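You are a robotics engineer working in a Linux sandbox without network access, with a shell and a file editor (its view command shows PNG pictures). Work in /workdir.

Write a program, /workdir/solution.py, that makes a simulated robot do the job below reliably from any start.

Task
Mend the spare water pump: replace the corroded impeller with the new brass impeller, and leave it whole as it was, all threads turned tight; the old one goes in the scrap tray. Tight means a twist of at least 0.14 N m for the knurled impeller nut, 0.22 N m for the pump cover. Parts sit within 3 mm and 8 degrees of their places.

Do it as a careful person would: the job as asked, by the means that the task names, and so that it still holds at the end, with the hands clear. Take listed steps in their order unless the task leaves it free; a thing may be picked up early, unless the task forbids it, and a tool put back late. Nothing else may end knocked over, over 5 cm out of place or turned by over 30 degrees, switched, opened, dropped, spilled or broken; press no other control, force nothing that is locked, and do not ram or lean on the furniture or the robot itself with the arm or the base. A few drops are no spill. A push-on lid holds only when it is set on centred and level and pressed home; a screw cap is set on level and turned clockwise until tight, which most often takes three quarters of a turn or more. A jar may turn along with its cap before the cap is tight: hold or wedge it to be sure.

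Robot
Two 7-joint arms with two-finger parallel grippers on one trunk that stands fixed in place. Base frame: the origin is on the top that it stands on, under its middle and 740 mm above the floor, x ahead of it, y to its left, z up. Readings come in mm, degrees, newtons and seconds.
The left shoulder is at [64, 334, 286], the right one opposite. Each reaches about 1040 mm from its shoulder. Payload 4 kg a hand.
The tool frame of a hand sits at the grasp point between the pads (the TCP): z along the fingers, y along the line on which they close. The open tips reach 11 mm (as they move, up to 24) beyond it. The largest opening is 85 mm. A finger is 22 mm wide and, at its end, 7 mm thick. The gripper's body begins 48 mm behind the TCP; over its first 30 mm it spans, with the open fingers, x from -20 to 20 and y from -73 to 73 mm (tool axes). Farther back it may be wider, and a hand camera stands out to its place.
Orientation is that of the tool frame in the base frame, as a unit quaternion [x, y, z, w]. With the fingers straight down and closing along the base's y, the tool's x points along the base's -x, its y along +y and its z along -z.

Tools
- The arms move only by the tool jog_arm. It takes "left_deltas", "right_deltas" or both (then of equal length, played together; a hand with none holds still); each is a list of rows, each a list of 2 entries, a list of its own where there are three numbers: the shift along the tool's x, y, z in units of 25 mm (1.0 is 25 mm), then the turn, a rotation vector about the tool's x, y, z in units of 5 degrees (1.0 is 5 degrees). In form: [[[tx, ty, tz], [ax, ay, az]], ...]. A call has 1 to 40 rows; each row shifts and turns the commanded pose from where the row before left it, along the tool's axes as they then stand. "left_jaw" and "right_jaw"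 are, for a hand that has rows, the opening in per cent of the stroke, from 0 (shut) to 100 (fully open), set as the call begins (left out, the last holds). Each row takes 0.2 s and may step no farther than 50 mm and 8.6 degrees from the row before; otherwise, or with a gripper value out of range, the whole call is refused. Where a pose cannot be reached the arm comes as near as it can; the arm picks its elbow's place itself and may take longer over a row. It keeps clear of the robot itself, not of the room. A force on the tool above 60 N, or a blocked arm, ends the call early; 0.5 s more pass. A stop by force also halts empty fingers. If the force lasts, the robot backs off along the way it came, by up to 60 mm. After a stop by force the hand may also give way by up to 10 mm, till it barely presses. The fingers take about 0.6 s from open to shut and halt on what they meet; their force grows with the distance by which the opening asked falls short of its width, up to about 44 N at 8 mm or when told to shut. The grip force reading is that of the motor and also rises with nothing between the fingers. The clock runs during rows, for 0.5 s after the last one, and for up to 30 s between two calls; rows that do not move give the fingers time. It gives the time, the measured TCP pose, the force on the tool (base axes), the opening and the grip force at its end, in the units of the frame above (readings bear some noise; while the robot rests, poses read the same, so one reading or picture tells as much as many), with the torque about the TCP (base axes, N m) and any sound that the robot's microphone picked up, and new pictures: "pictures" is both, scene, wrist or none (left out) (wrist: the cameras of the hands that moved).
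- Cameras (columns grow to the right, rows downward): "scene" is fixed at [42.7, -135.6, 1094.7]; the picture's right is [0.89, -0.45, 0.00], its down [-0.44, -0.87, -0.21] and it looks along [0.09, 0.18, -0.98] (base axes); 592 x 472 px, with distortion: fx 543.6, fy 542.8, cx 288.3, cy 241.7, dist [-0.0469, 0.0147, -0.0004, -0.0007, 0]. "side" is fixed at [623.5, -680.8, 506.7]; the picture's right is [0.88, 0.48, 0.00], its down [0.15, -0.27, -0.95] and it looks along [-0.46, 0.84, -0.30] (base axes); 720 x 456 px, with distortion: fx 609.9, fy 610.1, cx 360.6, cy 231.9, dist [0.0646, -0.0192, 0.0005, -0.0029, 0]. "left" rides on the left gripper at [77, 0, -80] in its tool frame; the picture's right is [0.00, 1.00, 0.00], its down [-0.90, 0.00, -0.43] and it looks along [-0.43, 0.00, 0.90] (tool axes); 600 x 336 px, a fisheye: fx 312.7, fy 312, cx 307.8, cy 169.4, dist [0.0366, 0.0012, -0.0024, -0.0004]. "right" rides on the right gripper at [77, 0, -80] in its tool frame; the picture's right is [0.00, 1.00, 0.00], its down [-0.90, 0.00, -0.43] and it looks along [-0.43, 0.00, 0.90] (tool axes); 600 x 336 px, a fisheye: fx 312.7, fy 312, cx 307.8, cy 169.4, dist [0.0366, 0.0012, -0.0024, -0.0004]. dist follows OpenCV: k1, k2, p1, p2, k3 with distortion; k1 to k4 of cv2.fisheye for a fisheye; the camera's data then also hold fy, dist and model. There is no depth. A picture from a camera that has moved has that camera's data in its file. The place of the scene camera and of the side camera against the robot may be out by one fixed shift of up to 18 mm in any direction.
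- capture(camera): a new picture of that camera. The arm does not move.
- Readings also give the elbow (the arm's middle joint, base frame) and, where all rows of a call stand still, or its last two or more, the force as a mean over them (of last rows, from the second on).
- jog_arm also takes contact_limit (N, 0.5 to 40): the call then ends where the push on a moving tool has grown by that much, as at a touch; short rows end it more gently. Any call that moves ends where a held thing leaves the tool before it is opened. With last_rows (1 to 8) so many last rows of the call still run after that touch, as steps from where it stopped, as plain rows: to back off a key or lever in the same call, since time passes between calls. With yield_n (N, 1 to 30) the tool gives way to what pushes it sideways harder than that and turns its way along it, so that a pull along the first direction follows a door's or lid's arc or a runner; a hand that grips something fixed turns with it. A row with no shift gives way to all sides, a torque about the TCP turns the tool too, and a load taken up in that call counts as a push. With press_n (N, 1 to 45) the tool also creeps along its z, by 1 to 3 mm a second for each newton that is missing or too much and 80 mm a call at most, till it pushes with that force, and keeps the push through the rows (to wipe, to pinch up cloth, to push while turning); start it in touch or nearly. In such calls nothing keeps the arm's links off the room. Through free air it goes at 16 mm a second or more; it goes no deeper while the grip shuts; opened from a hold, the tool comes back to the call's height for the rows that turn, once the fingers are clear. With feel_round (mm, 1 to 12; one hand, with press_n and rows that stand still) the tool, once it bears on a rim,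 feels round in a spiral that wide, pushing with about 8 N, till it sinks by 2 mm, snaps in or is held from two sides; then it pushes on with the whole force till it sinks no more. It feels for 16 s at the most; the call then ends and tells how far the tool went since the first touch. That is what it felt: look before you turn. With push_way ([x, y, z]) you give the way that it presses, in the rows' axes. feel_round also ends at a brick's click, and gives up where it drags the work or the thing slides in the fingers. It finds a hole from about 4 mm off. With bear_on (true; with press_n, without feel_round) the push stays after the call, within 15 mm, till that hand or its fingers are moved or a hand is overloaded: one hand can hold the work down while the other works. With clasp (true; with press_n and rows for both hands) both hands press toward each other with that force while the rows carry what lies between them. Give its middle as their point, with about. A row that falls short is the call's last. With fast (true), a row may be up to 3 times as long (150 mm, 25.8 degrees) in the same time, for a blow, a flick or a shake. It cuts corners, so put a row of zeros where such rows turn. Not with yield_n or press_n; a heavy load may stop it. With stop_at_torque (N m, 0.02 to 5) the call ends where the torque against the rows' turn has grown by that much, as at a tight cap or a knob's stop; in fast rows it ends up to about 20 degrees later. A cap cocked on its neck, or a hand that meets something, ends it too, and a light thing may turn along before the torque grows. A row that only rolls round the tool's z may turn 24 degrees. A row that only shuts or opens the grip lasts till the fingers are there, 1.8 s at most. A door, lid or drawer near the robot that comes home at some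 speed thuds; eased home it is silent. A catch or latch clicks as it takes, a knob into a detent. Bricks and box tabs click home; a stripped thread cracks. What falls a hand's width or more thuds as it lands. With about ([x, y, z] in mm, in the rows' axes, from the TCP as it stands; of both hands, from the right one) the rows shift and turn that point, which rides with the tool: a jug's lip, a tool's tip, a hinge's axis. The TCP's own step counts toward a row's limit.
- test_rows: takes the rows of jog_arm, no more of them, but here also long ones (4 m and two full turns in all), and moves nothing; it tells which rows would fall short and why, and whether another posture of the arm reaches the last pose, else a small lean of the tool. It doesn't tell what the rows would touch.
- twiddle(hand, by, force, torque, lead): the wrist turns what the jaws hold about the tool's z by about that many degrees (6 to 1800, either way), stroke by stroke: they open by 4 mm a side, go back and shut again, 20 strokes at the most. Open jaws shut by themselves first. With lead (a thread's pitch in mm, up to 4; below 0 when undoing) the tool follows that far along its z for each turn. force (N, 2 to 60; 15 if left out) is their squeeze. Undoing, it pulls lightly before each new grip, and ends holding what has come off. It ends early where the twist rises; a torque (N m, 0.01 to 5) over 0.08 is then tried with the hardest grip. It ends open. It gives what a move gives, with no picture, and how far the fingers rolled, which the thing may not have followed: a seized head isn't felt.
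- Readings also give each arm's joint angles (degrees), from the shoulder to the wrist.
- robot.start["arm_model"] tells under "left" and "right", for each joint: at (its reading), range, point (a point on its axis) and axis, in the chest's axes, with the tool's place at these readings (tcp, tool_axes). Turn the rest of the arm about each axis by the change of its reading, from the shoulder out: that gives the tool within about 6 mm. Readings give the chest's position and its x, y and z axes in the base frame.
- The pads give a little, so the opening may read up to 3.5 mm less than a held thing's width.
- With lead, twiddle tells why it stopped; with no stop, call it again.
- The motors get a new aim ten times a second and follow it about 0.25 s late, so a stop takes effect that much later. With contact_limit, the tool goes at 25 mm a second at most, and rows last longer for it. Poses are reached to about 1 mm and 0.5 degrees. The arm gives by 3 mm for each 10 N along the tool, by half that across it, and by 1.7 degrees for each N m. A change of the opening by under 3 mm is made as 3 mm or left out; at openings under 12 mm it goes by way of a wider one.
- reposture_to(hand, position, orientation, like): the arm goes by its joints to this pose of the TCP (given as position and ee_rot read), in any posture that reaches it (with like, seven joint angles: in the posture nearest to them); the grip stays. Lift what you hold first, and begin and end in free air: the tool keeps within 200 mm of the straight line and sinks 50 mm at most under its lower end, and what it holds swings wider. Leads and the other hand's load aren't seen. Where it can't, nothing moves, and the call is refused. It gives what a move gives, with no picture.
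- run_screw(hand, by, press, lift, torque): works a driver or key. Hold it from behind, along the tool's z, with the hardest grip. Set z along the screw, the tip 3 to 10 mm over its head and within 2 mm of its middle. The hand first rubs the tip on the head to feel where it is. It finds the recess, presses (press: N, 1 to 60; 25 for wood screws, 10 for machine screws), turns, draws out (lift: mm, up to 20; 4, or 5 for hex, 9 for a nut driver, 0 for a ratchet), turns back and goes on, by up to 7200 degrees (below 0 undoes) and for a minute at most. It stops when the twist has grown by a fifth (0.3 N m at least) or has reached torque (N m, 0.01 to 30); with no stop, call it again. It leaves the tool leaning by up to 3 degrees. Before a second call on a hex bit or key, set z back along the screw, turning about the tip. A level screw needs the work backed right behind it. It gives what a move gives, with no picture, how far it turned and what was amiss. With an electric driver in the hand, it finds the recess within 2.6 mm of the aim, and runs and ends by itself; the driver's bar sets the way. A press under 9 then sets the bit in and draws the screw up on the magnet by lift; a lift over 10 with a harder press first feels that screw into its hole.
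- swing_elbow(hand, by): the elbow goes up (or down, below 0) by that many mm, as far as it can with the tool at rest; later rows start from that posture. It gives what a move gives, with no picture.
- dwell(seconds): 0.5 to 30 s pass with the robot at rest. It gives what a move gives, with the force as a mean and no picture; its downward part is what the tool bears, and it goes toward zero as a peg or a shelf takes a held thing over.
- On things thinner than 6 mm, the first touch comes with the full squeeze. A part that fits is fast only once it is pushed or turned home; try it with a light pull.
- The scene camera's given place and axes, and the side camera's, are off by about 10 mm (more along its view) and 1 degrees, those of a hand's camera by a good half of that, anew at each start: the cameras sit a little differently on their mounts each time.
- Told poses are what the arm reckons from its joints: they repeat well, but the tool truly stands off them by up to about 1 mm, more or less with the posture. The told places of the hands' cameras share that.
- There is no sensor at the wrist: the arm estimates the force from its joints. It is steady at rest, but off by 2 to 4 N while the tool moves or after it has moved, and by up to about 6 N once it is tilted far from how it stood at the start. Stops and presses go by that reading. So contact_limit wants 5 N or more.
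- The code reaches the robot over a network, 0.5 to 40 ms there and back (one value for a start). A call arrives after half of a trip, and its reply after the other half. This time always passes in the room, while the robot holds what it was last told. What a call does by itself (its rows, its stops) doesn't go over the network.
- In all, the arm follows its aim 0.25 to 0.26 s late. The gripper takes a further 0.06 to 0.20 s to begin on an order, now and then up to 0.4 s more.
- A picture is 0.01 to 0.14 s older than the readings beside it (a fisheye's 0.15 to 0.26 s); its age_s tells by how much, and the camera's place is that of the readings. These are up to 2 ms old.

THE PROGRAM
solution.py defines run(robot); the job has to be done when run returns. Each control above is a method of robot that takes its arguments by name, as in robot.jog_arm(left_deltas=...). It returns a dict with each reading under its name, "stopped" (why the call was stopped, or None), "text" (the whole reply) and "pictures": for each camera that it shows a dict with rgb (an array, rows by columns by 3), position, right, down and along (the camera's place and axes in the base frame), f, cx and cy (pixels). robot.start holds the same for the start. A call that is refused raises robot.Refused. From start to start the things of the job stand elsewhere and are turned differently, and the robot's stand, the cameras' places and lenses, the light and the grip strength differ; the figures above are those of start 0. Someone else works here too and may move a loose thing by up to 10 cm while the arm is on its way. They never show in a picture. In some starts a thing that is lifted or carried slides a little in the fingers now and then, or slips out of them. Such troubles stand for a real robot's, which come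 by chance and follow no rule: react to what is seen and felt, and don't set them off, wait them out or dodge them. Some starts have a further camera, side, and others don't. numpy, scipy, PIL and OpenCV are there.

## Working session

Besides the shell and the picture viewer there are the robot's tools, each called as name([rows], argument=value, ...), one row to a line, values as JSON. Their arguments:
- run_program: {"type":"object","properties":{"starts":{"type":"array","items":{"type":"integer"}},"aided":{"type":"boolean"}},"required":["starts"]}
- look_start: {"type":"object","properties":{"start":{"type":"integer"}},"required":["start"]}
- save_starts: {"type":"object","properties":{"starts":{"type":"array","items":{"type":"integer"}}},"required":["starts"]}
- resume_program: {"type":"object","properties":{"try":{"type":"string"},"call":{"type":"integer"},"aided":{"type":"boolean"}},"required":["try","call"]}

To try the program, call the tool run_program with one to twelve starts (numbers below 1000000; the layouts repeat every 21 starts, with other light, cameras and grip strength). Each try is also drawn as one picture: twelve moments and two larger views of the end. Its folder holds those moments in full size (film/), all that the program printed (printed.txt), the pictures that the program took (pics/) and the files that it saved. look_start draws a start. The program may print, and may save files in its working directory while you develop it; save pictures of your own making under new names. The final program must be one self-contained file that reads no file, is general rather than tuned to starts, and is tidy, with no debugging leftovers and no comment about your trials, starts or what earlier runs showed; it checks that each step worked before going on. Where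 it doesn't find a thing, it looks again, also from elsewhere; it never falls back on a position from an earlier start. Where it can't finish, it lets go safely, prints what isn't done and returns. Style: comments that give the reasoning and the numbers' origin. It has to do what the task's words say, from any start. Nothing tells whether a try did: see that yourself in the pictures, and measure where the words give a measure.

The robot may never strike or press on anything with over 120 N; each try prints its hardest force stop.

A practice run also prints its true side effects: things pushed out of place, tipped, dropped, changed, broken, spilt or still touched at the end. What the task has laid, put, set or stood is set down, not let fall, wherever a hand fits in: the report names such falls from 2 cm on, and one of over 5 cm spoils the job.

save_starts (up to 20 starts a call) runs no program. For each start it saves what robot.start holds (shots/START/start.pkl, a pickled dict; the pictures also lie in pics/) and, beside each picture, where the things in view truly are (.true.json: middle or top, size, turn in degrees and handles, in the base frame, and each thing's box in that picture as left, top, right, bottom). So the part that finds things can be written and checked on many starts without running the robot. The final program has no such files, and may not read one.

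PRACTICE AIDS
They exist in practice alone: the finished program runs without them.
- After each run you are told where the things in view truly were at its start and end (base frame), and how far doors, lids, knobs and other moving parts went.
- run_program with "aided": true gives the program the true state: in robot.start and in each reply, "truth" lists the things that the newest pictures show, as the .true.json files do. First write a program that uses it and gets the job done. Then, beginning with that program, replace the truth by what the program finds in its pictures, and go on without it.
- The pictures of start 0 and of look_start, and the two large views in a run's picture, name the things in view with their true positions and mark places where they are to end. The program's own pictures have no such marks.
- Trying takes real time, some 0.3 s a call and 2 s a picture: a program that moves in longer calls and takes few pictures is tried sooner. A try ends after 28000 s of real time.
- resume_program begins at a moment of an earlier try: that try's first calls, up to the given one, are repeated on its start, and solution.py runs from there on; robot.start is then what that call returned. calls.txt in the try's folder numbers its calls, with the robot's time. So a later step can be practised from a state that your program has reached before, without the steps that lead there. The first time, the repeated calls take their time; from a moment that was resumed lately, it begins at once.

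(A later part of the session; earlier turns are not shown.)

```bash
cd /workdir && cat src/head.py src/see.py
```

```text
"""Mends the spare water pump: the corroded impeller comes out and the brass one goes in.

The pump comes apart from the top: screw cover, diffuser ring, knurled nut, impeller. The left arm
does all the work and lays the parts on bare table; the right arm is folded out of its way. Parts
are found by their round edges in the left hand's camera, which is first calibrated on the cover.

Lengths are in mm and angles in degrees, in the base frame, whose z = 0 is the table top. A pose of
the hand is (place of the TCP, yaw, lean): yaw is the bearing of its camera side, counted on past
a full turn, and lean tips its body toward that side.
"""
from dataclasses import dataclass
from itertools import groupby
from typing import Callable

import cv2
import numpy as np
from scipy import ndimage
from scipy.optimize import least_squares
from scipy.spatial.transform import Rotation

TIPS = 24         # the nearly shut fingertips reach this far beyond the TCP
HIGH = 240        # TCP height at which the fingers, or a part in them, clear the pump by 18 or more
LOW = 125         # the same for what lies on the table: the cover (58) and a part hanging under the TCP (49)
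SURVEY = 330      # from here the camera takes in some 400 to each side, at about 1.3 mm a pixel
TRIES = 4
STILL = [[0, 0, 0], [0, 0, 0]]
UP = np.array([0.0, 0.0, 1.0])


class Trouble(Exception):
    """The step cannot be done."""


class Slip(Trouble):
    """The part has left the fingers."""


@dataclass(eq=False)
class Part:
    """A part of the pump: how it is made, and where it is believed to be. Heights are over its foot."""
    name: str
    edges: list           # round edges as (radius, height); the first lies in the top face
    patch: tuple          # a ring of even colour: height, inner and outer radius
    colour: Callable      # tests the logs of that ring's red, green and blue (white is 5.6)
    grip: float           # height of the TCP when it is held
    width: float          # across the flats that are held
    seat: float           # height of its foot over the table when it is home in the pump
    turns: float = 0.0    # thread: turns from its start to tight
    pitch: float = 0.0
    tight: float = 0.0    # N m, from the task
    square: float = 0.0   # side of the square hole, if it has one
    in_pump: bool = True
    loose: bool = False   # off its thread
    place: np.ndarray = None
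    foot: float = 0.0     # height of what it stands on, outside the pump
    yaw: float = 0.0      # a yaw of the hand at which the pads meet flats; so does every 45 from it
    seat_yaw: float = 0.0

    @property
    def radius(self):
        return max(radius for radius, _ in self.edges)

    @property
    def top(self):
        return self.edges[0][1]


def pump_parts():
    """The sizes are those of this make of pump, measured with the jaws and by touch. Each grip
    leaves the fingertips 2 or 3 over whatever lies under the gripped step."""
    impeller = dict(edges=[(5.7, 24), (26, 2)], patch=(5, 15, 24), grip=35.5, width=22.3, seat=128, square=11)
    return (
        Part("pump cover", [(8.5, 58), (20, 57), (47.5, 20)], (20, 30, 44),
             lambda r, g, b: b > r + 0.05,  # blue, however pale under glare
             grip=49, width=54.7, seat=140, turns=2, pitch=2.2, tight=0.22),
        Part("diffuser ring", [(15, 30), (21, 30), (35, 2)], (5, 24, 33),
             lambda r, g, b: abs(r - b) < 0.4 and g < 4.8,  # black
             grip=36, width=41.9, seat=140),
        Part("impeller nut", [(11, 14), (3, 14)], (14, 5, 9),
             lambda r, g, b: abs(r - b) < 0.4 and g > 3.8,  # steel
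             grip=26.5, width=20.5, seat=152, turns=6.5, pitch=1.0, tight=0.14),
        Part("corroded impeller", **impeller,
             colour=lambda r, g, b: g > max(r + 0.05, b) and g < 5.3),  # verdigris
        Part("brass impeller", **impeller, in_pump=False,
             colour=lambda r, g, b: r > g - 0.05 and (r > b + 0.6 or r > 5.1)))  # yellow, or white under glare


def wrap(angle, period=360.0):
    return (angle + period / 2) % period - period / 2


def bearing(angle):
    return np.array([np.cos(np.radians(angle)), np.sin(np.radians(angle))])


def apart(a, b):
    """Distance in the plane of the table."""
    return np.linalg.norm(np.asarray(a)[..., :2] - np.asarray(b)[..., :2], axis=-1)


# ---------------------------------------------------------------------------------------- seeing

class View:
    """One picture, with the geometry of the camera that took it."""

    def __init__(self, picture, mount=np.zeros(6), shift=np.zeros(2)):
        """`mount` is how the camera truly sits: a shift and a turn, in its own axes. `shift` is in the base frame."""
        self.picture, self.rgb = picture, picture["rgb"]
        axes = np.column_stack([picture["right"], picture["down"], picture["along"]])
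        self.place = picture["position"] + axes @ mount[:3] + np.r_[shift, 0]
        self.axes = axes @ Rotation.from_rotvec(np.radians(mount[3:])).as_matrix()
        self.focal = np.array([picture["f"], picture.get("fy", picture["f"])])
        self.middle = np.array([picture["cx"], picture["cy"]])
        self.dist = np.array(picture.get("dist", [0] * 5), float)
        self.fisheye = picture.get("model") == "fisheye"

    def pixels(self, points):
        """Where points of the base frame show in the picture; far outside it if behind the lens."""
        x, y, z = np.moveaxis((points - self.place) @ self.axes, -1, 0)
        k, side = self.dist, np.hypot(x, y) + 1e-9
        angle = np.arctan2(side, z)
        if self.fisheye:
            scale = angle * np.polyval([*k[3::-1], 1], angle ** 2) / side
            u, v = x * scale, y * scale
        else:
            x, y = x / np.maximum(z, 1), y / np.maximum(z, 1)
            r2 = x * x + y * y
            scale = np.polyval([k[4], k[1], k[0], 1], r2)
            u = x * scale + 2 * k[2] * x * y + k[3] * (r2 + 2 * x * x)
            v = y * scale + 2 * k[3] * x * y + k[2] * (r2 + 2 * y * y)
        ahead = angle < (1.3 if self.fisheye else 0.8)  # the lens formulas fold back beyond this
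        return np.where(ahead[..., None], np.stack([u, v], -1) * self.focal + self.middle, -99)

    def pixel_size(self, xy, z):
        return np.linalg.norm(self.place - [*xy, z]) / self.focal[0]

    def plan(self, xy, z, count, cell):
        """The level plane at height z, seen from above: rows along y, columns along x,
        `count` cells to each side of xy. Gives the log of the colours, and what is in view."""
        steps = np.arange(-count, count + 1) * cell
        x, y = np.meshgrid(xy[0] + steps, xy[1] + steps)
        uv = self.pixels(np.stack([x, y, np.full_like(x, z)], -1)).astype("f4")
        rgb = cv2.remap(self.rgb, uv[..., 0], uv[..., 1], cv2.INTER_LINEAR, borderMode=cv2.BORDER_REPLICATE)
        seen = ((uv >= 0) & (uv <= np.array(self.rgb.shape[1::-1]) - 1)).all(-1)
        return np.log(rgb.astype("f4") + 12), seen  # the 12 keeps the grain of black parts small

    def edges(self, xy, z, count, cell):
        """Edges in that plane as complex numbers: twice the edge's direction as the phase, and a
        size that is near 1 for any clear edge, so glare and dim light count alike."""
        colour, seen = self.plan(xy, z, count, cell)
        colour = cv2.GaussianBlur(colour, (0, 0), 0.8)
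        slope = (cv2.Sobel(colour, -1, 1, 0) + 1j * cv2.Sobel(colour, -1, 0, 1)) / 8
        faint = 0.03  # a change of 3 % from cell to cell is still wood grain or noise
        size = (np.abs(slope) ** 2).sum(-1) + 3 * faint ** 2
        return (slope ** 2).sum(-1) / size * ndimage.binary_erosion(seen, iterations=2)

    def colour(self, xy, z, inner, outer):
        """The median log colour of a ring round xy."""
        turn = np.linspace(0, 2 * np.pi, 36, endpoint=False)
        ring = np.outer(np.linspace(inner, outer, 5), np.exp(1j * turn)).ravel()
        uv = self.pixels(np.column_stack([xy[0] + ring.real, xy[1] + ring.imag, np.full(ring.size, z)]))
        u, v = np.clip(np.round(uv), 0, np.array(self.rgb.shape[1::-1]) - 1).astype(int).T
        return np.log(np.median(self.rgb[v, u], axis=0) + 12)


def circle(radius):
    """An outline: its points and their normals, as complex numbers."""
    normals = np.exp(2j * np.pi * np.arange(96) / 96)
    return radius * normals, normals


def oblong(length, width, yaw):
    along = np.linspace(-0.42, 0.42, 24)  # short of the corners, which are rounded
    points = np.concatenate([length / 2 + 1j * width * along, length * along + 0.5j * width])
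    normals = np.repeat([1, 1j], along.size)
    turn = np.exp(1j * np.radians(yaw))
    return np.append(points, -points) * turn, np.append(normals, normals) * turn


def agreement(edges, outline, cell):
    """For each cell, how well the edges follow the outline laid round it, from -1 to 1."""
    points, normals = outline
    half = int(np.abs(points).max() / cell) + 2
    stencil = np.zeros((2 * half + 1, 2 * half + 1), complex)
    column, row = half + points.real / cell, half + points.imag / cell
    for r in (np.floor(row), np.floor(row) + 1):
        for c in (np.floor(column), np.floor(column) + 1):
            share = (1 - np.abs(row - r)) * (1 - np.abs(column - c)) / points.size
            np.add.at(stencil, (r.astype(int), c.astype(int)), share * normals ** 2)
    return sum(cv2.filter2D(pick(edges).astype("f4"), -1, pick(stencil).astype("f4"), borderType=cv2.BORDER_CONSTANT)
               for pick in (np.real, np.imag))


def peaks(fit, xy, count, cell, reach, most):
    """The best hilltops of a map within `reach` of its middle, as (fit, place), between cells."""
    steps = np.arange(-count, count + 1) * cell
    tops = (fit == ndimage.maximum_filter(fit, 7)) & (np.hypot(*np.meshgrid(steps, steps)) <= reach) & (fit > 0)
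    found = []
    for row, column in sorted(np.argwhere(tops), key=lambda at: -fit[tuple(at)])[:most]:
        fine = [(c - a) / (2 * (2 * b - a - c) + 1e-9)
                for a, b, c in (fit[row, column - 1:column + 2], fit[row - 1:row + 2, column])]
        found.append((float(fit[row, column]), xy + steps[[column, row]] + cell * np.array(fine)))
    return found


def match(view, circles, xy, foot, reach, most=6):
    """Places near xy where a round part shows. `circles` are its edges: (radius, height over its foot)."""
    cell = view.pixel_size(xy, foot + max(height for _, height in circles))
    count = int((reach + max(radius for radius, _ in circles)) / cell) + 4
    fit = np.mean([agreement(view.edges(xy, foot + height, count, cell), circle(radius), cell)
                   for radius, height in circles], axis=0)
    return peaks(fit, np.asarray(xy, float), count, cell, reach, most)


def sightings(view, part, xy, foot, reach):
    """Places near xy that have the part's edges and colour, as (fit, place), the best first.
    A part in clear view fits by 0.6 to 0.9; glare or fingers in the way bring that down to 0.4."""
    height, inner, outer = part.patch
    return [(fit, place) for fit, place in match(view, part.edges, xy, foot, reach)
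            if fit > 0.35 and part.colour(*view.colour(place, foot + height, inner, outer))]


def match_tray(view, xy, reach, most=3):
    """The same for the scrap tray, by its rim: 118 by 98, 22 high, turned any way."""
    cell = max(view.pixel_size(xy, 22), 1.5)
    count = int((reach + 80) / cell) + 4
    edges = view.edges(xy, 22, count, cell)
    fit = np.max([agreement(edges, oblong(118, 98, yaw), cell) for yaw in range(0, 180, 4)], axis=0)
    return peaks(fit, np.asarray(xy, float), count, cell, reach, most)


def square_yaw(view, xy, z, side):
    """How a square of this side round xy is turned (it repeats every 90 degrees), and how clearly."""
    cell = view.pixel_size(xy, z) / 1.5
    count = int(side / cell) + 4
    edges = view.edges(xy, z, count, cell)
    steps = np.arange(-count, count + 1) * cell
    near = np.hypot(*np.meshgrid(steps, steps)) < 0.72 * side
    total = (edges[near] ** 2 * np.abs(edges[near])).sum()
    return np.degrees(np.angle(total)) / 4, np.abs(total) / (np.abs(edges[near]) ** 3).sum()


def calibrate(pictures, cover, xy):
    """Finds how the hand's camera sits, from pictures of the dot on the cover taken at several heights
    and yaws: an error of the camera turns with the hand and the dot does not. Gives the dot's place,
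    the camera's mount, and in how many pictures the two agree."""
    height = cover.seat + cover.top
    guess = np.r_[xy, np.zeros(6)]

    def misses(x):
        """How far each picture puts the dot from x[:2], in mm."""
        views = [(View(picture, x[2:]), dot) for picture, dot in dots]
        return np.array([(view.pixels(np.r_[x[:2], height]) - dot) * view.pixel_size(x[:2], height) for view, dot in views])

    def misfit(x):
        # Weights: the arm's poses are good to about 0.5; the mount is told to about 5, and 0.5 degrees.
        return np.r_[misses(x).ravel() / 0.5, x[2:5] / 5, x[5:] / 0.5]

    for edges, reach in ((cover.edges, 25), (cover.edges[:1], 5)):  # the whole cover, then its dot alone
        views = [View(picture, guess[2:]) for picture in pictures]
        dots = [(view.picture, view.pixels(np.r_[place, height])) for view in views
                for _, place in match(view, edges, guess[:2], cover.seat, reach, 1)]
        for loss in ("soft_l1", "cauchy"):  # a glint taken for the dot loses its weight
            guess = least_squares(misfit, guess, loss=loss, f_scale=3).x
    return guess[:2], guess[2:], int(np.sum(np.linalg.norm(misses(guess).reshape(-1, 2), axis=1) < 2))


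class Table:
    """A map of where the table round the pump has been seen bare."""
    COUNT, CELL = 160, 2.5

    def __init__(self, middle):
        steps = np.arange(-self.COUNT, self.COUNT + 1) * self.CELL
        self.middle, self.places = middle, middle + np.dstack(np.meshgrid(steps, steps))
        self.bare = np.zeros(self.places.shape[:2], bool)

    def add(self, view):
        """Bare is what has the hue of most of the wood near the pump, and no edges."""
        colour, seen = view.plan(self.middle, 0, self.COUNT, self.CELL)
        r, g, b = cv2.split(cv2.GaussianBlur(colour, (0, 0), 1.2))
        red, green, light = r - b, g - (r + b) / 2, (r + g + b) / 3
        wood = seen & (red > 0.28) & (apart(self.places, self.middle) < 260)
        if wood.sum() > 300:
            even = np.hypot(cv2.Sobel(light, -1, 1, 0), cv2.Sobel(light, -1, 0, 1)) / 8 < 0.07
            steep = apart(self.places, view.place) < 1.2 * view.place[2]  # a flat glance sees under things
            alike = (np.abs(red - np.median(red[wood])) < 0.17) & (np.abs(green - np.median(green[wood])) < 0.05)
            self.bare |= seen & even & steep & alike

    def under(self, things, margin):
        return np.any([apart(self.places, xy) < radius + margin for xy, radius, _ in things], axis=0)

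    def room(self, ground):
        """For each cell, how far that ground reaches all round it."""
        return ndimage.distance_transform_edt(np.pad(ground, 1))[1:-1, 1:-1] * self.CELL

    def spots(self, things, radius):
        """Places to lay a part: those with room for the fingers as well first, and near the pump."""
        room = self.room(ndimage.binary_opening(self.bare, iterations=3) & ~self.under(things, 0))[::4, ::4]
        places = self.places[::4, ::4]
        merit = np.minimum(room, radius + 35) - 0.1 * apart(places, self.middle)
        merit[room < max(radius + 12, 38)] = -np.inf  # 38: the open fingers round the smallest parts
        while np.isfinite(merit.max()):
            best = places[np.unravel_index(merit.argmax(), merit.shape)]
            yield best
            merit[apart(places, best) < 35] = -np.inf

    def known(self, things):
        """A test for places that are well inside bare table or known things, so that nothing tall stands there."""
        room = self.room(ndimage.binary_opening(self.bare, iterations=3) | self.under(things, 30))

        def test(xy):
            column, row = np.clip(np.round((xy - self.middle) / self.CELL) + self.COUNT, 0, 2 * self.COUNT).astype(int)
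            return room[row, column] > 30
        return test


# ---------------------------------------------------------------------------------------- moving
```

```bash
cd /workdir && cat src/arm.py
```

```text
def tool_axes(yaw, lean=0.0):
    c, s = bearing(yaw)
    down = np.array([[c, s, 0], [s, -c, 0], [0, 0, -1]])
    return down @ Rotation.from_rotvec([0, -np.radians(lean), 0]).as_matrix()


def tool_pose(model, chest, joints):
    """Place and axes of a tool at these joint angles."""
    turn, shift = np.eye(3), np.zeros(3)
    for at, point, axis, joint in zip(model["at"], model["point"], model["axis"], joints):
        one = Rotation.from_rotvec(np.radians(joint - at) * np.array(axis) / np.linalg.norm(axis)).as_matrix()
        shift = shift + turn @ (point - one @ point)
        turn = turn @ one
    return chest + turn @ model["tcp"] + shift, turn @ np.transpose(model["tool_axes"])


def clearance(pose, jaw, things):
    """The least gap between the hand, as balls, and things, as upright cylinders (place, radius, top)."""
    fingers = [(0, side * (jaw / 2 + out), z, radius) for side in (-1, 1)
               for out, z, radius in ((3, 14, 11), (9, -10, 14), (18, -35, 17), (25, -62, 21))]
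    body = [(0, 0, -62, 21), (0, 0, -105, 42), (0, 0, -150, 45), (0, 0, -200, 60), (77, 0, -85, 30)]
    balls = np.array(fingers + body)
    middles = pose[0] + balls[:, :3] @ tool_axes(*pose[1:]).T
    return min((np.hypot(np.maximum(apart(middles, xy) - radius, 0), np.maximum(middles[:, 2] - top, 0))
                - balls[:, 3]).min() for xy, radius, top in things)


class Arm:
    """The left arm. Rows add to the commanded pose, not the measured one, so that is kept here as `aim`."""

    def __init__(self, robot):
        self.robot, self.read = robot, robot.start
        self.load = None
        self.lean = 0.0
        self.yaw = self.straight_yaw(self.place) - self.read["left_joint angles"][6]
        self.take_measured()

    @property
    def place(self):
        return np.array(self.read["left_position"], float)

    @property
    def axes(self):
        return Rotation.from_quat(self.read["left_ee_rot"]).as_matrix()

    @property
    def pose(self):
        return self.aim.copy(), self.yaw, self.lean

    def straight_yaw(self, xy):
        """The yaw over xy at which the wrist is in the middle of its range."""
        x, y = np.asarray(xy[:2]) - self.robot.start["arm_model"]["left"]["point"][0][:2]
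        return np.degrees(np.arctan2(y, x))

    def take_measured(self):
        """In free air, and after most stops, the arm is commanded to where it is."""
        self.aim, self.aim_axes = self.place, self.axes
        self.yaw += wrap(np.degrees(np.arctan2(self.aim_axes[0, 1], -self.aim_axes[1, 1])) - self.yaw)

    def settle(self):
        """Lets the arm come to rest in free air. Friction leaves it within 0.6 of the commanded place;
        what is beyond that has crept into the reckoning here, and is taken out."""
        self.send([STILL])
        off = self.place - self.aim
        self.aim = self.aim + off - np.clip(off, -0.6, 0.6)

    def rows(self, way, step, turn):
        """Rows for straight legs through these poses."""
        place, axes, yaw, lean, rows = self.aim, self.aim_axes, self.yaw, self.lean, []
        for goal, to_yaw, to_lean in way:
            shift = np.asarray(goal, float) - place
            askew = Rotation.from_matrix(tool_axes(yaw, lean).T @ axes).as_rotvec()
            angle = np.hypot(to_yaw - yaw, to_lean - lean) + np.degrees(np.linalg.norm(askew))
            count = int(np.ceil(max(np.linalg.norm(shift) / step, angle / turn, 1)))
            for part in np.arange(1, count + 1) / count:
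                then = tool_axes(yaw + (to_yaw - yaw) * part, lean + (to_lean - lean) * part)
                then = then @ Rotation.from_rotvec(askew * (1 - part)).as_matrix()
                rows.append([np.round(axes.T @ shift / count / 25, 6).tolist(),
                             np.round(np.degrees(Rotation.from_matrix(axes.T @ then).as_rotvec()) / 5, 6).tolist()])
                axes = then
            place, yaw, lean = place + shift, to_yaw, to_lean
        return rows

    def reaches(self, *way):
        try:
            return "every row is in reach" in self.robot.test_rows(left_deltas=self.rows(way, 1000, 60))["text"]
        except self.robot.Refused:  # longer than can be tested
            return False

    def send(self, rows, **options):
        """Runs rows, and tells why they were stopped, if they were. Raises Slip if the load is gone."""
        for first in range(0, len(rows), 40):
            self.read = self.robot.jog_arm(left_deltas=rows[first:first + 40], **options)
            stop = self.read["stopped"] or ""
            if self.load and ("left the tool" in stop or not self.holds(self.load)):
                raise Slip(f"the {self.load.name} slipped from the fingers")
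            if stop:
                break
        return stop

    def run(self, place, yaw, lean, step, **options):
        rows = self.rows([(place, yaw, lean)], step, 8)
        self.aim, self.aim_axes, self.yaw, self.lean = np.array(place, float), tool_axes(yaw, lean), yaw, lean
        return self.send(rows, **options)

    def check(self, stop):
        """A pose out of reach is not told as a stop, so the measured pose is compared too."""
        turned = np.degrees(Rotation.from_matrix(self.axes.T @ self.aim_axes).magnitude())
        if stop or np.linalg.norm(self.place - self.aim) > 6 or turned > 5:
            self.take_measured()
            raise Trouble(f"the arm did not get where it was sent ({stop or 'out of reach'})")

    def move(self, place, yaw=None, lean=None, step=40):
        self.check(self.run(place, self.yaw if yaw is None else yaw, self.lean if lean is None else lean, step))

    def roll(self, yaw):
        """Turns the upright hand on the spot; such rows may be 24 degrees long."""
        count = max(int(np.ceil(abs(yaw - self.yaw) / 23)), 1)
        by, self.yaw = self.yaw - yaw, yaw
        self.aim_axes = self.aim_axes @ Rotation.from_rotvec(np.radians(by) * UP).as_matrix()
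        self.check(self.send([[[0, 0, 0], [0, 0, by / count / 5]]] * count))

    def slide(self, z, step=3):
        """Goes gently up or down to that height. True if something holds it back. The force reading
        wanders by some 4 N, so a touch counts only if a second push gets no farther."""
        while True:
            before = self.place[2]
            stop = self.run([*self.aim[:2], z], self.yaw, self.lean, step, contact_limit=7)
            if "row's line" not in stop:
                self.check(stop)
                return False
            self.aim[2] = self.place[2]
            if abs(self.place[2] - before) < 1.5:
                return True

    def press(self, rows, **options):
        """Rows with a steady push. They leave the commanded pose a little off until the hand is free."""
        self.send(rows, **options)
        self.take_measured()

    def holds(self, part):
        # The corners of the flats stand out by up to 2, and the pads give by about as much.
        return self.read["left_finger_force"] > 8 and abs(self.read["left_width"] - part.width) < 3.5

    def grip(self, part):
        self.send([STILL], left_jaw=0)
        if not self.holds(part):
            raise Slip(f"the fingers missed the {part.name}")
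        self.load = part

    def open(self, width):
        self.load = None
        self.send([STILL], left_jaw=min(width / 0.85, 100))

    def pose_right(self, joints):
        joints = [*joints, self.read["right_joint angles"][6]]
        place, axes = tool_pose(self.robot.start["arm_model"]["right"], np.array(self.read["chest position"]), joints)
        self.read = self.robot.reposture_to(hand="right", position=place.tolist(), like=joints,
                                            orientation=Rotation.from_matrix(axes).as_quat().tolist())
        if self.read["stopped"]:
            raise Trouble(f"the right arm was stopped ({self.read['stopped']})")


# --------------------------------------------------------------------------------------- the job
```

```bash
cd /workdir && cat src/job.py
```

```text
class Job:
    """Every trip starts and ends with the hand upright at HIGH over the pump."""

    def __init__(self, robot):
        self.robot, self.arm = robot, Arm(robot)
        self.parts = self.cover, self.diffuser, self.nut, self.old, self.new = pump_parts()
        self.scene = View(robot.start["pictures"]["scene"])
        self.mount, self.shift = np.zeros(6), np.zeros(2)
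        self.axis = self.tray = self.table = None
        self.yaws = None        # the least and greatest yaw that the hand can take over the pump
        self.grips = []         # (closing direction, TCP) while the fingers were on the pump
        self.way_back = []

    # ----- getting about

    def fold_right_arm(self):
        """Shoulder to wrist joint angles that stand the right arm over its own base, inside the table's
        outline and clear of the left arm's reach. The upper arm is stood up first, so that the swing
        stays over the base; the left hand moves in before the right forearm takes its place."""
        swing = self.arm.read["right_joint angles"][0]
        self.arm.pose_right([swing, 0, swing - 8, 88, 0, 92])
        self.arm.pose_right([-20, 0, -20, 88, 0, 92])
        self.arm.move([250, -50, 400], -90)
        self.arm.pose_right([-73, 20, -108, 80, 0, 45])

    def follow(self, way):
        for pose in way:
            self.way_back.append(self.arm.pose)
            self.arm.move(*pose)

    def leave(self):
        while self.way_back:
            self.arm.move(*self.way_back[-1])
            self.way_back.pop()

    def things(self, but=None):
        """What stands on the table, as upright cylinders: the pump with its terminal box and outlet,
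        the pump's head, the tray, and the parts."""
        things = [(self.axis, 76, 150), (self.axis, 48, 198), (self.tray, 60, 22)]
        things += [(part.place, part.radius, part.top) for part in self.parts if not part.in_pump and part is not but]
        return [thing for thing in things if thing[0] is not None]

    @staticmethod
    def grip_place(part, xy, foot, yaw, lean):
        """The TCP for holding a part. The pads bear some 17 beyond the TCP, so the hand leans about that
        point; it is raised by what their corners, 11 to the side, then dip."""
        pinch = np.r_[xy, foot + part.grip - 17 + 11 * np.sin(np.radians(lean)) / 2]
        return pinch - 17 * tool_axes(yaw, lean)[:, 2]

    def route(self, part, xy, yaw, leans, chosen=False):
        """A way to just over a place on the table, with the hand at some multiple of 45 from `yaw` and
        leaning as little as it can; None if there is none. Where the place was `chosen`, not given,
        the camera too has to be over known ground."""
        things = [thing for thing in self.things(but=part) if thing[0] is not self.tray or apart(xy, self.tray) > 45]
        known, jaw = self.table.known(self.things()), part.width + 14
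        yaw += 45 * round((self.arm.straight_yaw(xy) - yaw) / 45)
        # The right forearm overhangs a part of the table. The hand gets under it from a place beside it.
        sides = [xy + radius * bearing(angle) for radius in (120, 180) for angle in range(0, 360, 30)]
        sides = sorted(filter(known, sides), key=lambda side: apart(side, self.axis) + apart(side, xy))
        for lean in leans:
            grips = []
            for to_yaw in yaw + np.arange(-180, 181, 45):
                grip = (self.grip_place(part, xy, 0, to_yaw, lean), to_yaw, lean)
                gap, sure = clearance(grip, jaw, things), known(xy + 80 * bearing(to_yaw))
                if gap > 2 and (sure or not chosen):
                    grips.append((abs(to_yaw - self.arm.yaw) / 15 - min(gap, 20) - 15 * sure, grip))
            grips = [grip for _, grip in sorted(grips, key=lambda one: one[0])]
            for side in [None, *sides]:
                for place, to_yaw, _ in grips:
                    # From 50 over its top the camera sees a part just as it saw the cover's dot.
                    way = [np.r_[place[:2], HIGH], np.r_[place[:2], part.top + 50]]
                    if side is not None:
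                        way[:1] = np.r_[side, HIGH], np.r_[side, LOW], np.r_[place[:2], LOW]
                        if min(clearance((at, to_yaw, lean), jaw, things) for at in np.linspace(*way[1:3], 6)) < 10:
                            continue
                    way = [(at, to_yaw, lean) for at in way]
                    if self.arm.reaches(*way, (place - 5 * UP, to_yaw, lean)):
                        return way
        return None

    def pump_yaw(self, yaw, period):
        """Of the yaws that repeat this one, that nearest to the middle of the hand's range over the pump."""
        middle = np.mean(self.yaws)
        return middle + wrap(yaw - middle, period)

    def over_pump(self, z, yaw=None):
        self.arm.move([*self.axis, z], yaw, 0)

    # ----- finding things

    def look(self):
        self.arm.settle()  # a picture is up to 0.26 s old, and the arm settles 0.25 s late
        view = View(self.robot.capture(camera="left")["pictures"]["left"], self.mount, self.shift)
        if self.table:
            self.table.add(view)
        return view

    def survey(self, guesses, z):
        """Views from over these places and then from a ring round the trunk. The hand keeps within 300
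        of the trunk, where the room is free at this height, and turns so that it gets there."""
        guesses = [xy * min(1, 300 / apart(xy, (0, 0))) for xy in guesses]
        for xy in guesses + [220 * bearing(angle) for angle in (-20, -60, 20, -100, -140)]:
            for turn in (0, 45, -45, 90, -90):
                yaw = self.arm.yaw + turn
                way = [(np.r_[self.arm.aim[:2], z], self.arm.yaw, 0), (np.r_[xy, z], yaw, 0)]
                if self.arm.reaches(*way):
                    self.follow(way)
                    yield self.look()
                    self.leave()
                    break

    def search(self, name, find, guesses):
        """Looks from one place after another until `find` sees the thing clearly, or takes the best of
        all. Gives its place and the view of it."""
        best = (0.5, None, None)
        guesses = [xy + share * (self.axis - xy) for xy in guesses for share in (0, 0.5)]
        for view in self.survey(guesses, SURVEY):
            best = max([best] + [(fit, xy, view) for fit, xy in find(view)], key=lambda one: one[0])
            if best[0] > 0.68:  # other things on the table fit by up to 0.64
                break
        self.leave()
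        if best[1] is None:
            raise Trouble(f"the {name} is nowhere to be seen")
        return best[1:]

    def note(self, part, xy, view):
        part.place = xy
        if part.square:  # the hub is an octagon with its corners on the square's axes
            part.yaw = square_yaw(view, xy, part.foot + part.top, part.square)[0] + 22.5

    def find_part(self, part):
        """Finds a part anywhere on the table, looking first where it was, or where the scene camera had it."""
        def find(view):
            return [(fit, xy) for fit, xy in sightings(view, part, self.axis, part.foot, 400) if apart(xy, self.axis) > 70]
        guesses = [xy for _, xy in find(self.scene)[:1]] if part.place is None else [part.place]
        self.note(part, *self.search(part.name, find, guesses))

    def find_tray(self):
        def find(view):
            return [(fit, xy) for fit, xy in match_tray(view, self.axis, 350) if apart(xy, self.axis) > 110]
        guesses = [xy for _, xy in find(self.scene)[:1]] if self.tray is None else [self.tray]
        self.tray, _ = self.search("scrap tray", find, guesses)

    def find_pump(self):
        cover = self.cover
        guesses = [xy for _, xy in sightings(self.scene, cover, (0, 0), cover.seat, 330)[:2]]
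        for view in self.survey(guesses, 400):
            for _, xy in sightings(view, cover, self.arm.aim[:2], cover.seat, 200)[:2]:
                if self.sight_pump(xy):
                    return
        raise Trouble("the pump is nowhere to be seen")

    def yaw_range(self, xy):
        """The yaws at which the hand can work on a pump at xy: of the stretches that allow a quarter
        turn with some to spare, that which has the camera facing most nearly ahead."""
        def works(yaw):
            return self.arm.reaches(*[(np.r_[xy, z], yaw, 0) for z in (self.arm.aim[2], 155)])
        straight = 15 * round(self.arm.straight_yaw(xy) / 15)
        stretches = [list(stretch) for good, stretch in groupby(range(straight - 195, straight + 196, 15), works) if good]
        # Farther round than 120 from straight, the elbow has to swing out to help the wrist.
        stretches = [sorted(one, key=lambda yaw: abs(yaw - straight))[:17] for one in stretches if np.ptp(one) > 100]
        return min(((min(one), max(one)) for one in stretches), key=lambda ends: abs(np.mean(ends)), default=None)

    def sight_pump(self, xy):
        """Calibrates on what looks like the cover. A picture of one, as on the leaflet, fails here,
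        because it does not keep its place between the views."""
        yaws = self.yaw_range(xy) if apart(xy, (0, 0)) < 330 else None
        if yaws is None:
            return False
        start, pictures = self.arm.pose, []
        for z, share in ((400, 0.5), (SURVEY, 0), (250, 0), (250, 0.33), (250, 0.67), (250, 1), (SURVEY, 1), (SURVEY, 0.5)):
            pose = (np.r_[xy, z], yaws[0] + share * np.ptp(yaws), 0)
            if self.arm.reaches(pose):
                self.arm.move(*pose)
                pictures.append(self.look().picture)
        axis, mount, agreeing = calibrate(pictures, self.cover, xy)
        if agreeing < 5:
            self.arm.move(*start)
            return False
        self.axis, self.mount = axis, mount
        self.yaws = self.yaw_range(axis) or yaws
        self.table = Table(axis)
        for picture in pictures:
            self.table.add(View(picture, mount))
        self.way_back.clear()
        self.over_pump(HIGH, np.mean(self.yaws))
        return True

    def find_shaft(self):
        """Reads how the shaft's square is turned, where it shows bright in the old impeller's hub. The
        camera is brought nearly over it, so that the stud on it hides nothing."""
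        readings = []
        for turn in (0, 30, -30, 45, -45):
            yaw = np.mean(self.yaws) + turn
            pose = (np.r_[self.axis - 60 * bearing(yaw), 205], yaw, 0)
            if len(readings) < 3 and self.arm.reaches(pose):
                self.follow([pose])
                readings.append(square_yaw(self.look(), self.axis, self.old.seat + self.old.top, self.old.square))
                self.leave()
        total = sum(clarity * np.exp(4j * np.radians(yaw)) for yaw, clarity in readings)
        if abs(total) < 0.3:
            raise Trouble("the square of the shaft cannot be made out")
        self.old.yaw = self.new.seat_yaw = np.degrees(np.angle(total)) / 4 + 22.5

    def feel_axis(self):
        """Shut on a part of the pump, the hand is drawn onto its axis along the line of closing."""
        self.grips.append((self.arm.axes[:2, 1], self.arm.place[:2]))

    def refine_axis(self):
        """Grips at several yaws give the axis to a few tenths. The camera is out by as much elsewhere."""
        ways, places = np.array(self.grips).transpose(1, 0, 2)
        change = np.linalg.lstsq(ways, np.sum(ways * (places - self.axis), axis=1), rcond=0.2)[0]
        self.axis, self.shift = self.axis + change, self.shift + change

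    # ----- taking and laying

    def grasp(self, part, place):
        """From straight over a part: down and shut. If the fingertips land on it, it stands higher than thought."""
        arm = self.arm
        arm.open(part.width + 14)
        if arm.slide(place[2], step=4):
            arm.move(arm.aim + 2 * UP)
        arm.grip(part)
        part.yaw += wrap(arm.yaw - part.yaw, 45)  # the pads turn it until they lie on its flats
        self.twist = arm.yaw - part.yaw

    def pick(self, part, leans):
        """Takes a part from the table. It is looked at from close by, since it may have been moved."""
        arm = self.arm
        for _ in range(TRIES + 1):
            way = self.route(part, part.place, part.yaw, leans)
            if way is None:
                self.find_part(part)
                continue
            arm.open(part.width + 14)
            self.follow(way)
            view, believed = self.look(), part.place
            seen = sightings(view, part, believed, part.foot, 40)
            if seen:
                self.note(part, seen[0][1], view)
                yaw = arm.yaw + wrap(part.yaw - arm.yaw, 45)
                if apart(part.place, believed) < 8 and abs(yaw - arm.yaw) < 8:
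                    place = self.grip_place(part, part.place, part.foot, yaw, arm.lean)
                    self.follow([(np.r_[place[:2], part.top + TIPS + 12], yaw, arm.lean)])
                    self.grasp(part, place)
                    self.lean = arm.lean
                    arm.move(place + 30 * UP, step=10)
                    self.leave()
                    return
            self.leave()
            if not seen:
                self.find_part(part)
        raise Trouble(f"the hand cannot get at the {part.name}")

    def lay(self, part, way, foot):
        """Sets the held part down at the end of that way. False, and the part kept, if something is under it."""
        arm = self.arm
        self.follow(way)
        rest = self.grip_place(part, arm.aim[:2], foot, arm.yaw, arm.lean)[2]
        # A part that has slid in the fingers touches a little early; the lowest thing about is 12 high.
        landed = arm.slide(rest - 8) and arm.place[2] < rest + 11
        if landed:
            arm.open(part.width + 14)
            part.place, part.foot = (arm.place + 17 * arm.axes[:, 2])[:2], foot
            part.yaw = arm.yaw - self.twist
        arm.move(np.r_[arm.aim[:2], way[-1][0][2]])
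        if landed:
            view = self.look()
            for _, xy in sightings(view, part, part.place, foot, 15)[:1]:
                self.note(part, xy, view)
        self.leave()
        return landed

    def lay_aside(self, part):
        """Lays the held part on bare table, where the upright hand can take it again."""
        for tried, xy in enumerate(self.table.spots(self.things(but=part), part.radius)):
            way = self.route(part, xy, self.arm.yaw, [0], chosen=True)
            if way and self.lean:
                way = self.route(part, xy, way[-1][1], [self.lean], chosen=True)
            if way and self.lay(part, way, 0):
                return
            if tried > 25:
                break
        raise Trouble(f"there is no room to lay the {part.name}")

    def take_out(self, part):
        """Takes a part off the pump, unscrewing it if need be."""
        arm = self.arm
        arm.open(part.width + 14)
        self.over_pump(HIGH, self.stroke()[0] if part.turns else self.pump_yaw(part.yaw, 45))
        arm.settle()
        foot = part.seat + part.loose * part.turns * part.pitch
        self.follow([(np.r_[self.axis, foot + part.top + TIPS + 12], arm.yaw, 0)])
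        self.grasp(part, np.r_[self.axis, foot + part.grip])
        self.lean = 0
        if part.turns:
            self.unscrew(part)
        elif part is self.diffuser:
            part.seat_yaw = part.yaw
        if arm.slide(self.clear_of_pump(part), step=4):
            raise Trouble(f"the {part.name} is stuck on the pump")
        part.in_pump, part.place, part.foot = False, self.axis, 0
        self.way_back[-1] = (np.r_[self.axis, HIGH], arm.yaw, 0)
        self.leave()

    @staticmethod
    def clear_of_pump(part):
        """The TCP height at which a held part is 8 over the highest that can be under it, the diffuser."""
        return 178 + part.grip

    def take(self, part, leans=(0, 20)):
        if part.in_pump:
            self.take_out(part)
        else:
            self.pick(part, leans)

    def recover(self, part):
        """After a slip or a missed grip: where is the part now?"""
        arm = self.arm
        arm.take_measured()
        arm.open(part.width + 14)
        part.place = arm.place[:2]
        arm.move(np.r_[arm.aim[:2], max(arm.aim[2], min(arm.aim[2] + 40, HIGH))])
        self.leave()
        part.in_pump = False
        if apart(part.place, self.axis) < 50:  # it may have dropped back, if not all the way
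            self.over_pump(HIGH, np.mean(self.yaws))
            view = self.look()
            part.in_pump = any(sightings(view, part, self.axis, part.seat + rise, 8) for rise in (0, 10, 20))
        if not part.in_pump:
            self.find_part(part)

    def persist(self, part, attempt):
        for _ in range(TRIES):
            try:
                if attempt(part):
                    return
            except Slip as slip:
                print(f"{slip}: looking for it")
                self.recover(part)
        raise Trouble(f"{TRIES} tries with the {part.name} have failed")

    # ----- threads

    def stroke(self):
        """The ends of a stroke. It is a multiple of 45 long, so that each new grip meets flats."""
        half = np.ptp(self.yaws) // 45 * 45 / 2
        return np.mean(self.yaws) - half, np.mean(self.yaws) + half

    def regrip(self, part, yaw, turns_off):
        """Takes a new hold on a threaded part that is so many turns from tight."""
        self.arm.open(part.width + 14)
        self.arm.roll(yaw)
        self.over_pump(part.seat + part.grip + part.pitch * np.clip(turns_off, 0, part.turns))
        self.arm.grip(part)

    def unscrew(self, part):
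        """Strokes anticlockwise, from a grip at the stroke's start, until a light pull lifts the part.
        The arm's give takes up the rise within a stroke."""
        arm, (low, high) = self.arm, self.stroke()
        turned = part.loose * part.turns
        while turned < part.turns + 3:
            self.feel_axis()
            arm.roll(high)
            self.feel_axis()
            self.refine_axis()
            turned += (high - low) / 360
            if turned > part.turns - 0.3:
                part.loose = True
                if not arm.slide(arm.aim[2] + 8, step=2):
                    self.twist = arm.yaw - part.yaw
                    return
            self.regrip(part, low, turned)
        raise Trouble(f"the {part.name} does not come off")

    def screw_on(self, part):
        """Strokes clockwise until the part is tight. False if it never is.

        The full grip is the torque limiter: at 0.5 N m on the nut and 1 N m on the cover, well over what
        is asked, the flats begin to prise the fingers apart. The opening shows that far more surely than
        the noisy torque reading does, so both are asked for, in short steps near the thread's end."""
        arm, (low, high) = self.arm, self.stroke()
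        turned = 0
        while turned < part.turns + 2:
            self.regrip(part, high, part.turns - turned)
            arm.move(arm.aim - (0.5 + part.pitch * (high - low) / 360) * UP)  # a light push all through the stroke
            arm.roll(high - np.clip(360 * (part.turns - 0.2 - turned), 0, high - low))
            narrowest, twist = arm.read["left_width"], 0
            while arm.yaw > low + 1:
                arm.roll(max(arm.yaw - 6, low))
                narrowest, twist = min(narrowest, arm.read["left_width"]), max(twist, arm.read["left_ft_torque"][2])
                if arm.read["left_width"] > narrowest + 0.5 and twist > 2 * part.tight:
                    print(f"The {part.name} is tight: {twist:.2f} N m.")
                    return True
            turned += (high - low) / 360
        return False

    def stands_home(self, part):
        """Feels the height of a part's top with the shut fingertips: a cocked one jams tight too high."""
        arm, top = self.arm, part.seat + part.top + TIPS
        arm.open(part.width + 14)
        self.over_pump(top + 10)
        arm.open(0)
        home = arm.slide(top - 6, step=2) and arm.place[2] < top + 2
        self.over_pump(top + 10)
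        return home

    def seat(self, part):
        """Lowers the held part into the pump and lets go. False, and the part kept, if it does not go in."""
        arm = self.arm
        rest = part.seat + part.turns * part.pitch + part.grip

        def is_in():  # a part that misses stops at least 4 too high
            return arm.place[2] < rest + 2

        self.over_pump(HIGH, self.stroke()[1] if part.turns else self.pump_yaw(part.seat_yaw + self.twist, 90))
        arm.settle()
        self.follow([(np.r_[self.axis, self.clear_of_pump(part)], arm.yaw, 0)])
        arm.slide(rest - 6)
        if not is_in():
            arm.press([STILL] * 2, press_n=8, feel_round=4)
        if not is_in() and part.square:  # on the shaft but turned a little: rock it by 10 degrees each way
            arm.press([[[0, 0, 0], [0, 0, 0.4 * way]] for way in [1] * 5 + [-1] * 10 + [1] * 5], press_n=6)
        part.in_pump = is_in()
        if part.in_pump:
            arm.open(part.width + 14)
        else:
            arm.move(arm.aim + 15 * UP, step=10)
        arm.take_measured()
        return part.in_pump

    # ----- the steps

    def put_aside(self, part):
        if part.in_pump:
            self.take_out(part)
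            self.lay_aside(part)
        return True

    def scrap(self, part):
        self.find_tray()
        self.take(part)
        way = self.route(part, self.tray, self.arm.yaw, [self.lean])
        if not (way and self.lay(part, way, 4)):  # the tray's floor is 4 high
            self.lay_aside(part)
        self.find_tray()
        return apart(part.place, self.tray) < 40

    def refit(self, part):
        self.take(part)
        if self.lean or not self.seat(part):  # a new, upright grip is needed
            self.leave()
            self.lay_aside(part)
            return False
        home = not part.turns or (self.screw_on(part) and self.stands_home(part))
        self.arm.open(part.width + 14)
        self.way_back[-1] = (np.r_[self.axis, HIGH], self.arm.yaw, 0)
        self.leave()
        return home

    def steps(self):
        def step(attempt, part):
            return lambda: self.persist(part, attempt)
        return [
            ("fold the right arm away", self.fold_right_arm),
            ("find the pump", self.find_pump),
            ("find the scrap tray", self.find_tray),
            ("find the brass impeller", lambda: self.find_part(self.new)),
            ("unscrew the cover", step(self.put_aside, self.cover)),
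            ("lift out the diffuser ring", step(self.put_aside, self.diffuser)),
            ("unscrew the nut", step(self.put_aside, self.nut)),
            ("find the shaft", self.find_shaft),
            ("put the corroded impeller in the scrap tray", step(self.scrap, self.old)),
            ("fit the brass impeller", step(self.refit, self.new)),
            ("screw the nut tight", step(self.refit, self.nut)),
            ("put the diffuser ring back", step(self.refit, self.diffuser)),
            ("screw the cover tight", step(self.refit, self.cover)),
            ("lift the hand clear", lambda: self.over_pump(SURVEY))]

    def let_go(self):
        """Sets down what is held, straight under the hand, and goes up."""
        arm = self.arm
        arm.take_measured()
        if arm.load:
            arm.slide(TIPS, step=4)
            arm.open(arm.load.width + 14)
        self.leave()


def run(robot):
    job = Job(robot)
    steps = job.steps()
    for done, (_, step) in enumerate(steps):
        try:
            step()
        except (Trouble, robot.Refused) as trouble:
            print(f"Stopped: {trouble}. Not done: {'; '.join(name for name, _ in steps[done:])}.")
            try:
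                job.let_go()
            except (Trouble, robot.Refused) as further:
                print(f"The hand could not be cleared: {further}.")
            return
    print("The pump is mended.")
```

```bash
cd /workdir && cat src/hook.py lg.py ed.py mont.py; ls; ls tries 2>/dev/null | tail -30
```

```text
# ======================= DEV HOOK (not in the final program) =======================
import functools, pickle, time, traceback
_L = open('log.txt', 'w'); _T = {}; _N = {'reach': 0, 'look': 0}; _J = []; _NOTE = []
np.set_printoptions(precision=1, suppress=True, linewidth=200)
_NAMES = {'pump cover': 'pump cover', 'diffuser ring': 'diffuser ring', 'impeller nut': 'knurled impeller nut', 'corroded impeller': 'corroded impeller', 'brass impeller': 'new brass impeller'}
def _log(*a): print(*a, file=_L, flush=True)
def _truth(r):
    for t in r.get('truth') or []: _T[t['name']] = t
def _true(part):
    t = _T.get(_NAMES[part.name]); return t and (np.array(t['centre']), t.get('yaw'), t.get('tilt'), t.get('foot_top_z'))
_send = Arm.send
def _send2(self, rows, **o):
    try: return _send(self, rows, **o)
    finally:
        r = self.read; _truth(r); heard = [l for l in r['text'].split('\n') if 'heard' in l]
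        _log(f"    t={r['time_s']:.1f} n={len(rows)} {o} p={self.place} d={self.place - self.aim} yaw={self.yaw:.0f} lean={self.lean} F={r['left_ft_force']} Tz={r['left_ft_torque'][2]} w={r['left_width']} g={r['left_finger_force']}", (r['stopped'] or '')[:150], *heard)
        if heard: _NOTE.append(f"t={r['time_s']:.0f} {heard[0][:60]}")
        if 'feel_round' in o or 'press_n' in o: _NOTE.append(f"t={r['time_s']:.0f} {'feel' if 'feel_round' in o else 'rock'} {self.load and self.load.name} z={self.place[2]}")
Arm.send = _send2
_reaches = Arm.reaches
def _reaches2(self, *w): _N['reach'] += 1; return _reaches(self, *w)
Arm.reaches = _reaches2
def _look(self):
    self.arm.settle()
    r = self.robot.capture(camera='left'); _truth(r); _N['look'] += 1
    view = View(r['pictures']['left'], self.mount, self.shift)
    pickle.dump((view.picture, self.mount, self.arm.pose, r.get('truth'), list(_J)), open(f"look{_N['look']:02d}.pkl", 'wb'))
    _log('    LOOK', _N['look'])
    if self.table: self.table.add(view)
    return view
Job.look = _look
_sightings = sightings
def sightings(view, part, xy, foot, reach):
    out = _sightings(view, part, xy, foot, reach); t = _true(part)
    raw = match(view, part.edges, xy, foot, reach, 1)
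    _log('    SEE', part.name, [(round(f, 2), p) for f, p in out[:3]], 'raw', [(round(f, 2), p, np.round(view.colour(p, foot + part.patch[0], *part.patch[1:]), 2).tolist()) for f, p in raw], 'true', t)
    return out
_square = square_yaw
def square_yaw(*a):
    out = _square(*a); _log('    SQUARE %.1f %.2f' % out); return out
def _wrap(name):
    f = getattr(Job, name)
    @functools.wraps(f)
    def g(self, *a, **k):
        part = next((x for x in a if isinstance(x, Part)), None); n = _N['reach']
        _J.append(name + (':' + part.name if part else '')); _log('>' * len(_J), _J[-1], f"t={self.arm.read['time_s']:.0f}")
        if name == 'seat' and _T:
            self.look(); t = _true(part)
            if t: _log('    INHAND', part.name, self.arm.axes.T @ (t[0] - self.arm.place) - [0, 0, part.grip - part.top / 2], 'tilt', t[2], 'yaw err', t[1] is not None and wrap(t[1] + 22.5 - (self.arm.yaw - self.twist), 90))
        try:
            out = f(self, *a, **k)
            if name == 'route': _log('    ROUTE', a[1], a[3], out and [(p, y, l) for p, y, l in out], 'tests', _N['reach'] - n)
            elif name in ('sight_pump', 'unscrew'): _log('    AXIS', out, self.axis, np.round(self.mount, 2).tolist(), self.yaws, _true(self.cover))
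            elif name == 'find_shaft': _log('    SHAFT', self.old.yaw - 22.5, _true(self.old))
            elif name == 'find_tray': _log('    TRAY', self.tray, _T.get('scrap tray', {}).get('centre'))
            elif name in ('find_part', 'lay', 'recover'): _log('    PART', out, part.place, round(part.yaw - 22.5, 1), part.in_pump, _true(part))
            elif out is not None: _log('    =', name, out)
            if out is False and name in ('seat', 'lay', 'screw_on', 'stands_home', 'sight_pump'): _NOTE.append(f"t={self.arm.read['time_s']:.0f} FALSE {_J[-1]}")
            return out
        except Exception as e:
            _log('    !!', name, repr(e)); raise
        finally: _J.pop()
    setattr(Job, name, g)
for _n in 'find_pump sight_pump find_tray find_part find_shaft route pick lay lay_aside take_out recover unscrew screw_on stands_home seat put_aside scrap refit let_go'.split(): _wrap(_n)
_run = run
def run(robot):
    _truth(robot.start); box = []; init = Job.__init__
    def init2(self, r): init(self, r); box.append(self)
    Job.__init__ = init2
    try: _run(robot)
    except Exception: traceback.print_exc(); _log(traceback.format_exc())
    print(f"t={box[0].arm.read['time_s']:.0f}", _N, *_NOTE[:14], sep=' | ')
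import sys,re
# lg.py RUNDIR t0 t1 [nomoves]  -> compact log excerpt
d,t0,t1=sys.argv[1],float(sys.argv[2]),float(sys.argv[3]); t=0
for l in open(f'/workdir/runs/{d}/log.txt'):
    m=re.search(r't=([0-9.]+)',l)
    if m: t=float(m.group(1))
    if t0<=t<=t1 and not (len(sys.argv)>4 and l.startswith('    t=')):
        l=re.sub(r'np\.(float|int)\d+|array','',l); l=re.sub(r'(\d\.\d\d)\d+',r'\1',l); l=re.sub(r' +',' ',l)
        l=l.replace("stopped in row","STOP").replace("(left hand): the force on the tool changed by as much as was asked; the commanded pose now lies on the row's line, as far along as t","contact").replace("'contact_limit'","cl").replace("'left_jaw'","jaw").replace(' lean=0','').replace(' {}','')
        print(l.rstrip()[:230])
class Ed:
    def __init__(s,f): s.f='/workdir/src/'+f+'.py'; s.t=open(s.f).read()
    def rep(s,a,b):
        assert s.t.count(a)==1,(s.t.count(a),a); s.t=s.t.replace(a,b); open(s.f,'w').write(s.t); return s
    def between(s,a,b,new):
        i=s.t.index(a); j=s.t.index(b,i); s.t=s.t[:i]+new+s.t[j:]; open(s.f,'w').write(s.t); return s
import sys,cv2,numpy as np
# mont.py cols scale files...  -> v/m.png
import os
if os.path.exists("/workdir/v/m.png"): os.remove("/workdir/v/m.png")
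cols=int(sys.argv[1]); sc=float(sys.argv[2]); ims=[]
for f in sys.argv[3:]:
    crop=None
    if '@' in f: f,c=f.split('@'); crop=list(map(int,c.split(',')))
    i=cv2.imread(f)
    if crop: i=i[crop[1]:crop[3],crop[0]:crop[2]]
    i=cv2.resize(i,None,fx=sc,fy=sc,interpolation=cv2.INTER_CUBIC if sc>=1 else cv2.INTER_AREA)
    cv2.putText(i,'/'.join(f.split('/')[-2:])[:-4][-28:],(3,14),0,0.5,(0,255,0),1); ims.append(i)
h=max(i.shape[0] for i in ims); w=max(i.shape[1] for i in ims)
ims=[cv2.copyMakeBorder(i,0,h-i.shape[0],0,w-i.shape[1],0) for i in ims]
while len(ims)%cols: ims.append(ims[0]*0)
cv2.imwrite("/workdir/v/m.png",np.vstack([np.hstack(ims[i:i+cols]) for i in range(0,len(ims),cols)]))
__pycache__
build.sh
cal.py
cal2.py
col.py
data.py
dev.py
ed.py
lg.py
mont.py
pics
runs
shots
solution.py
src
start0
t1.py
t2.py
t3.py
t4.py
t5.py
v
```

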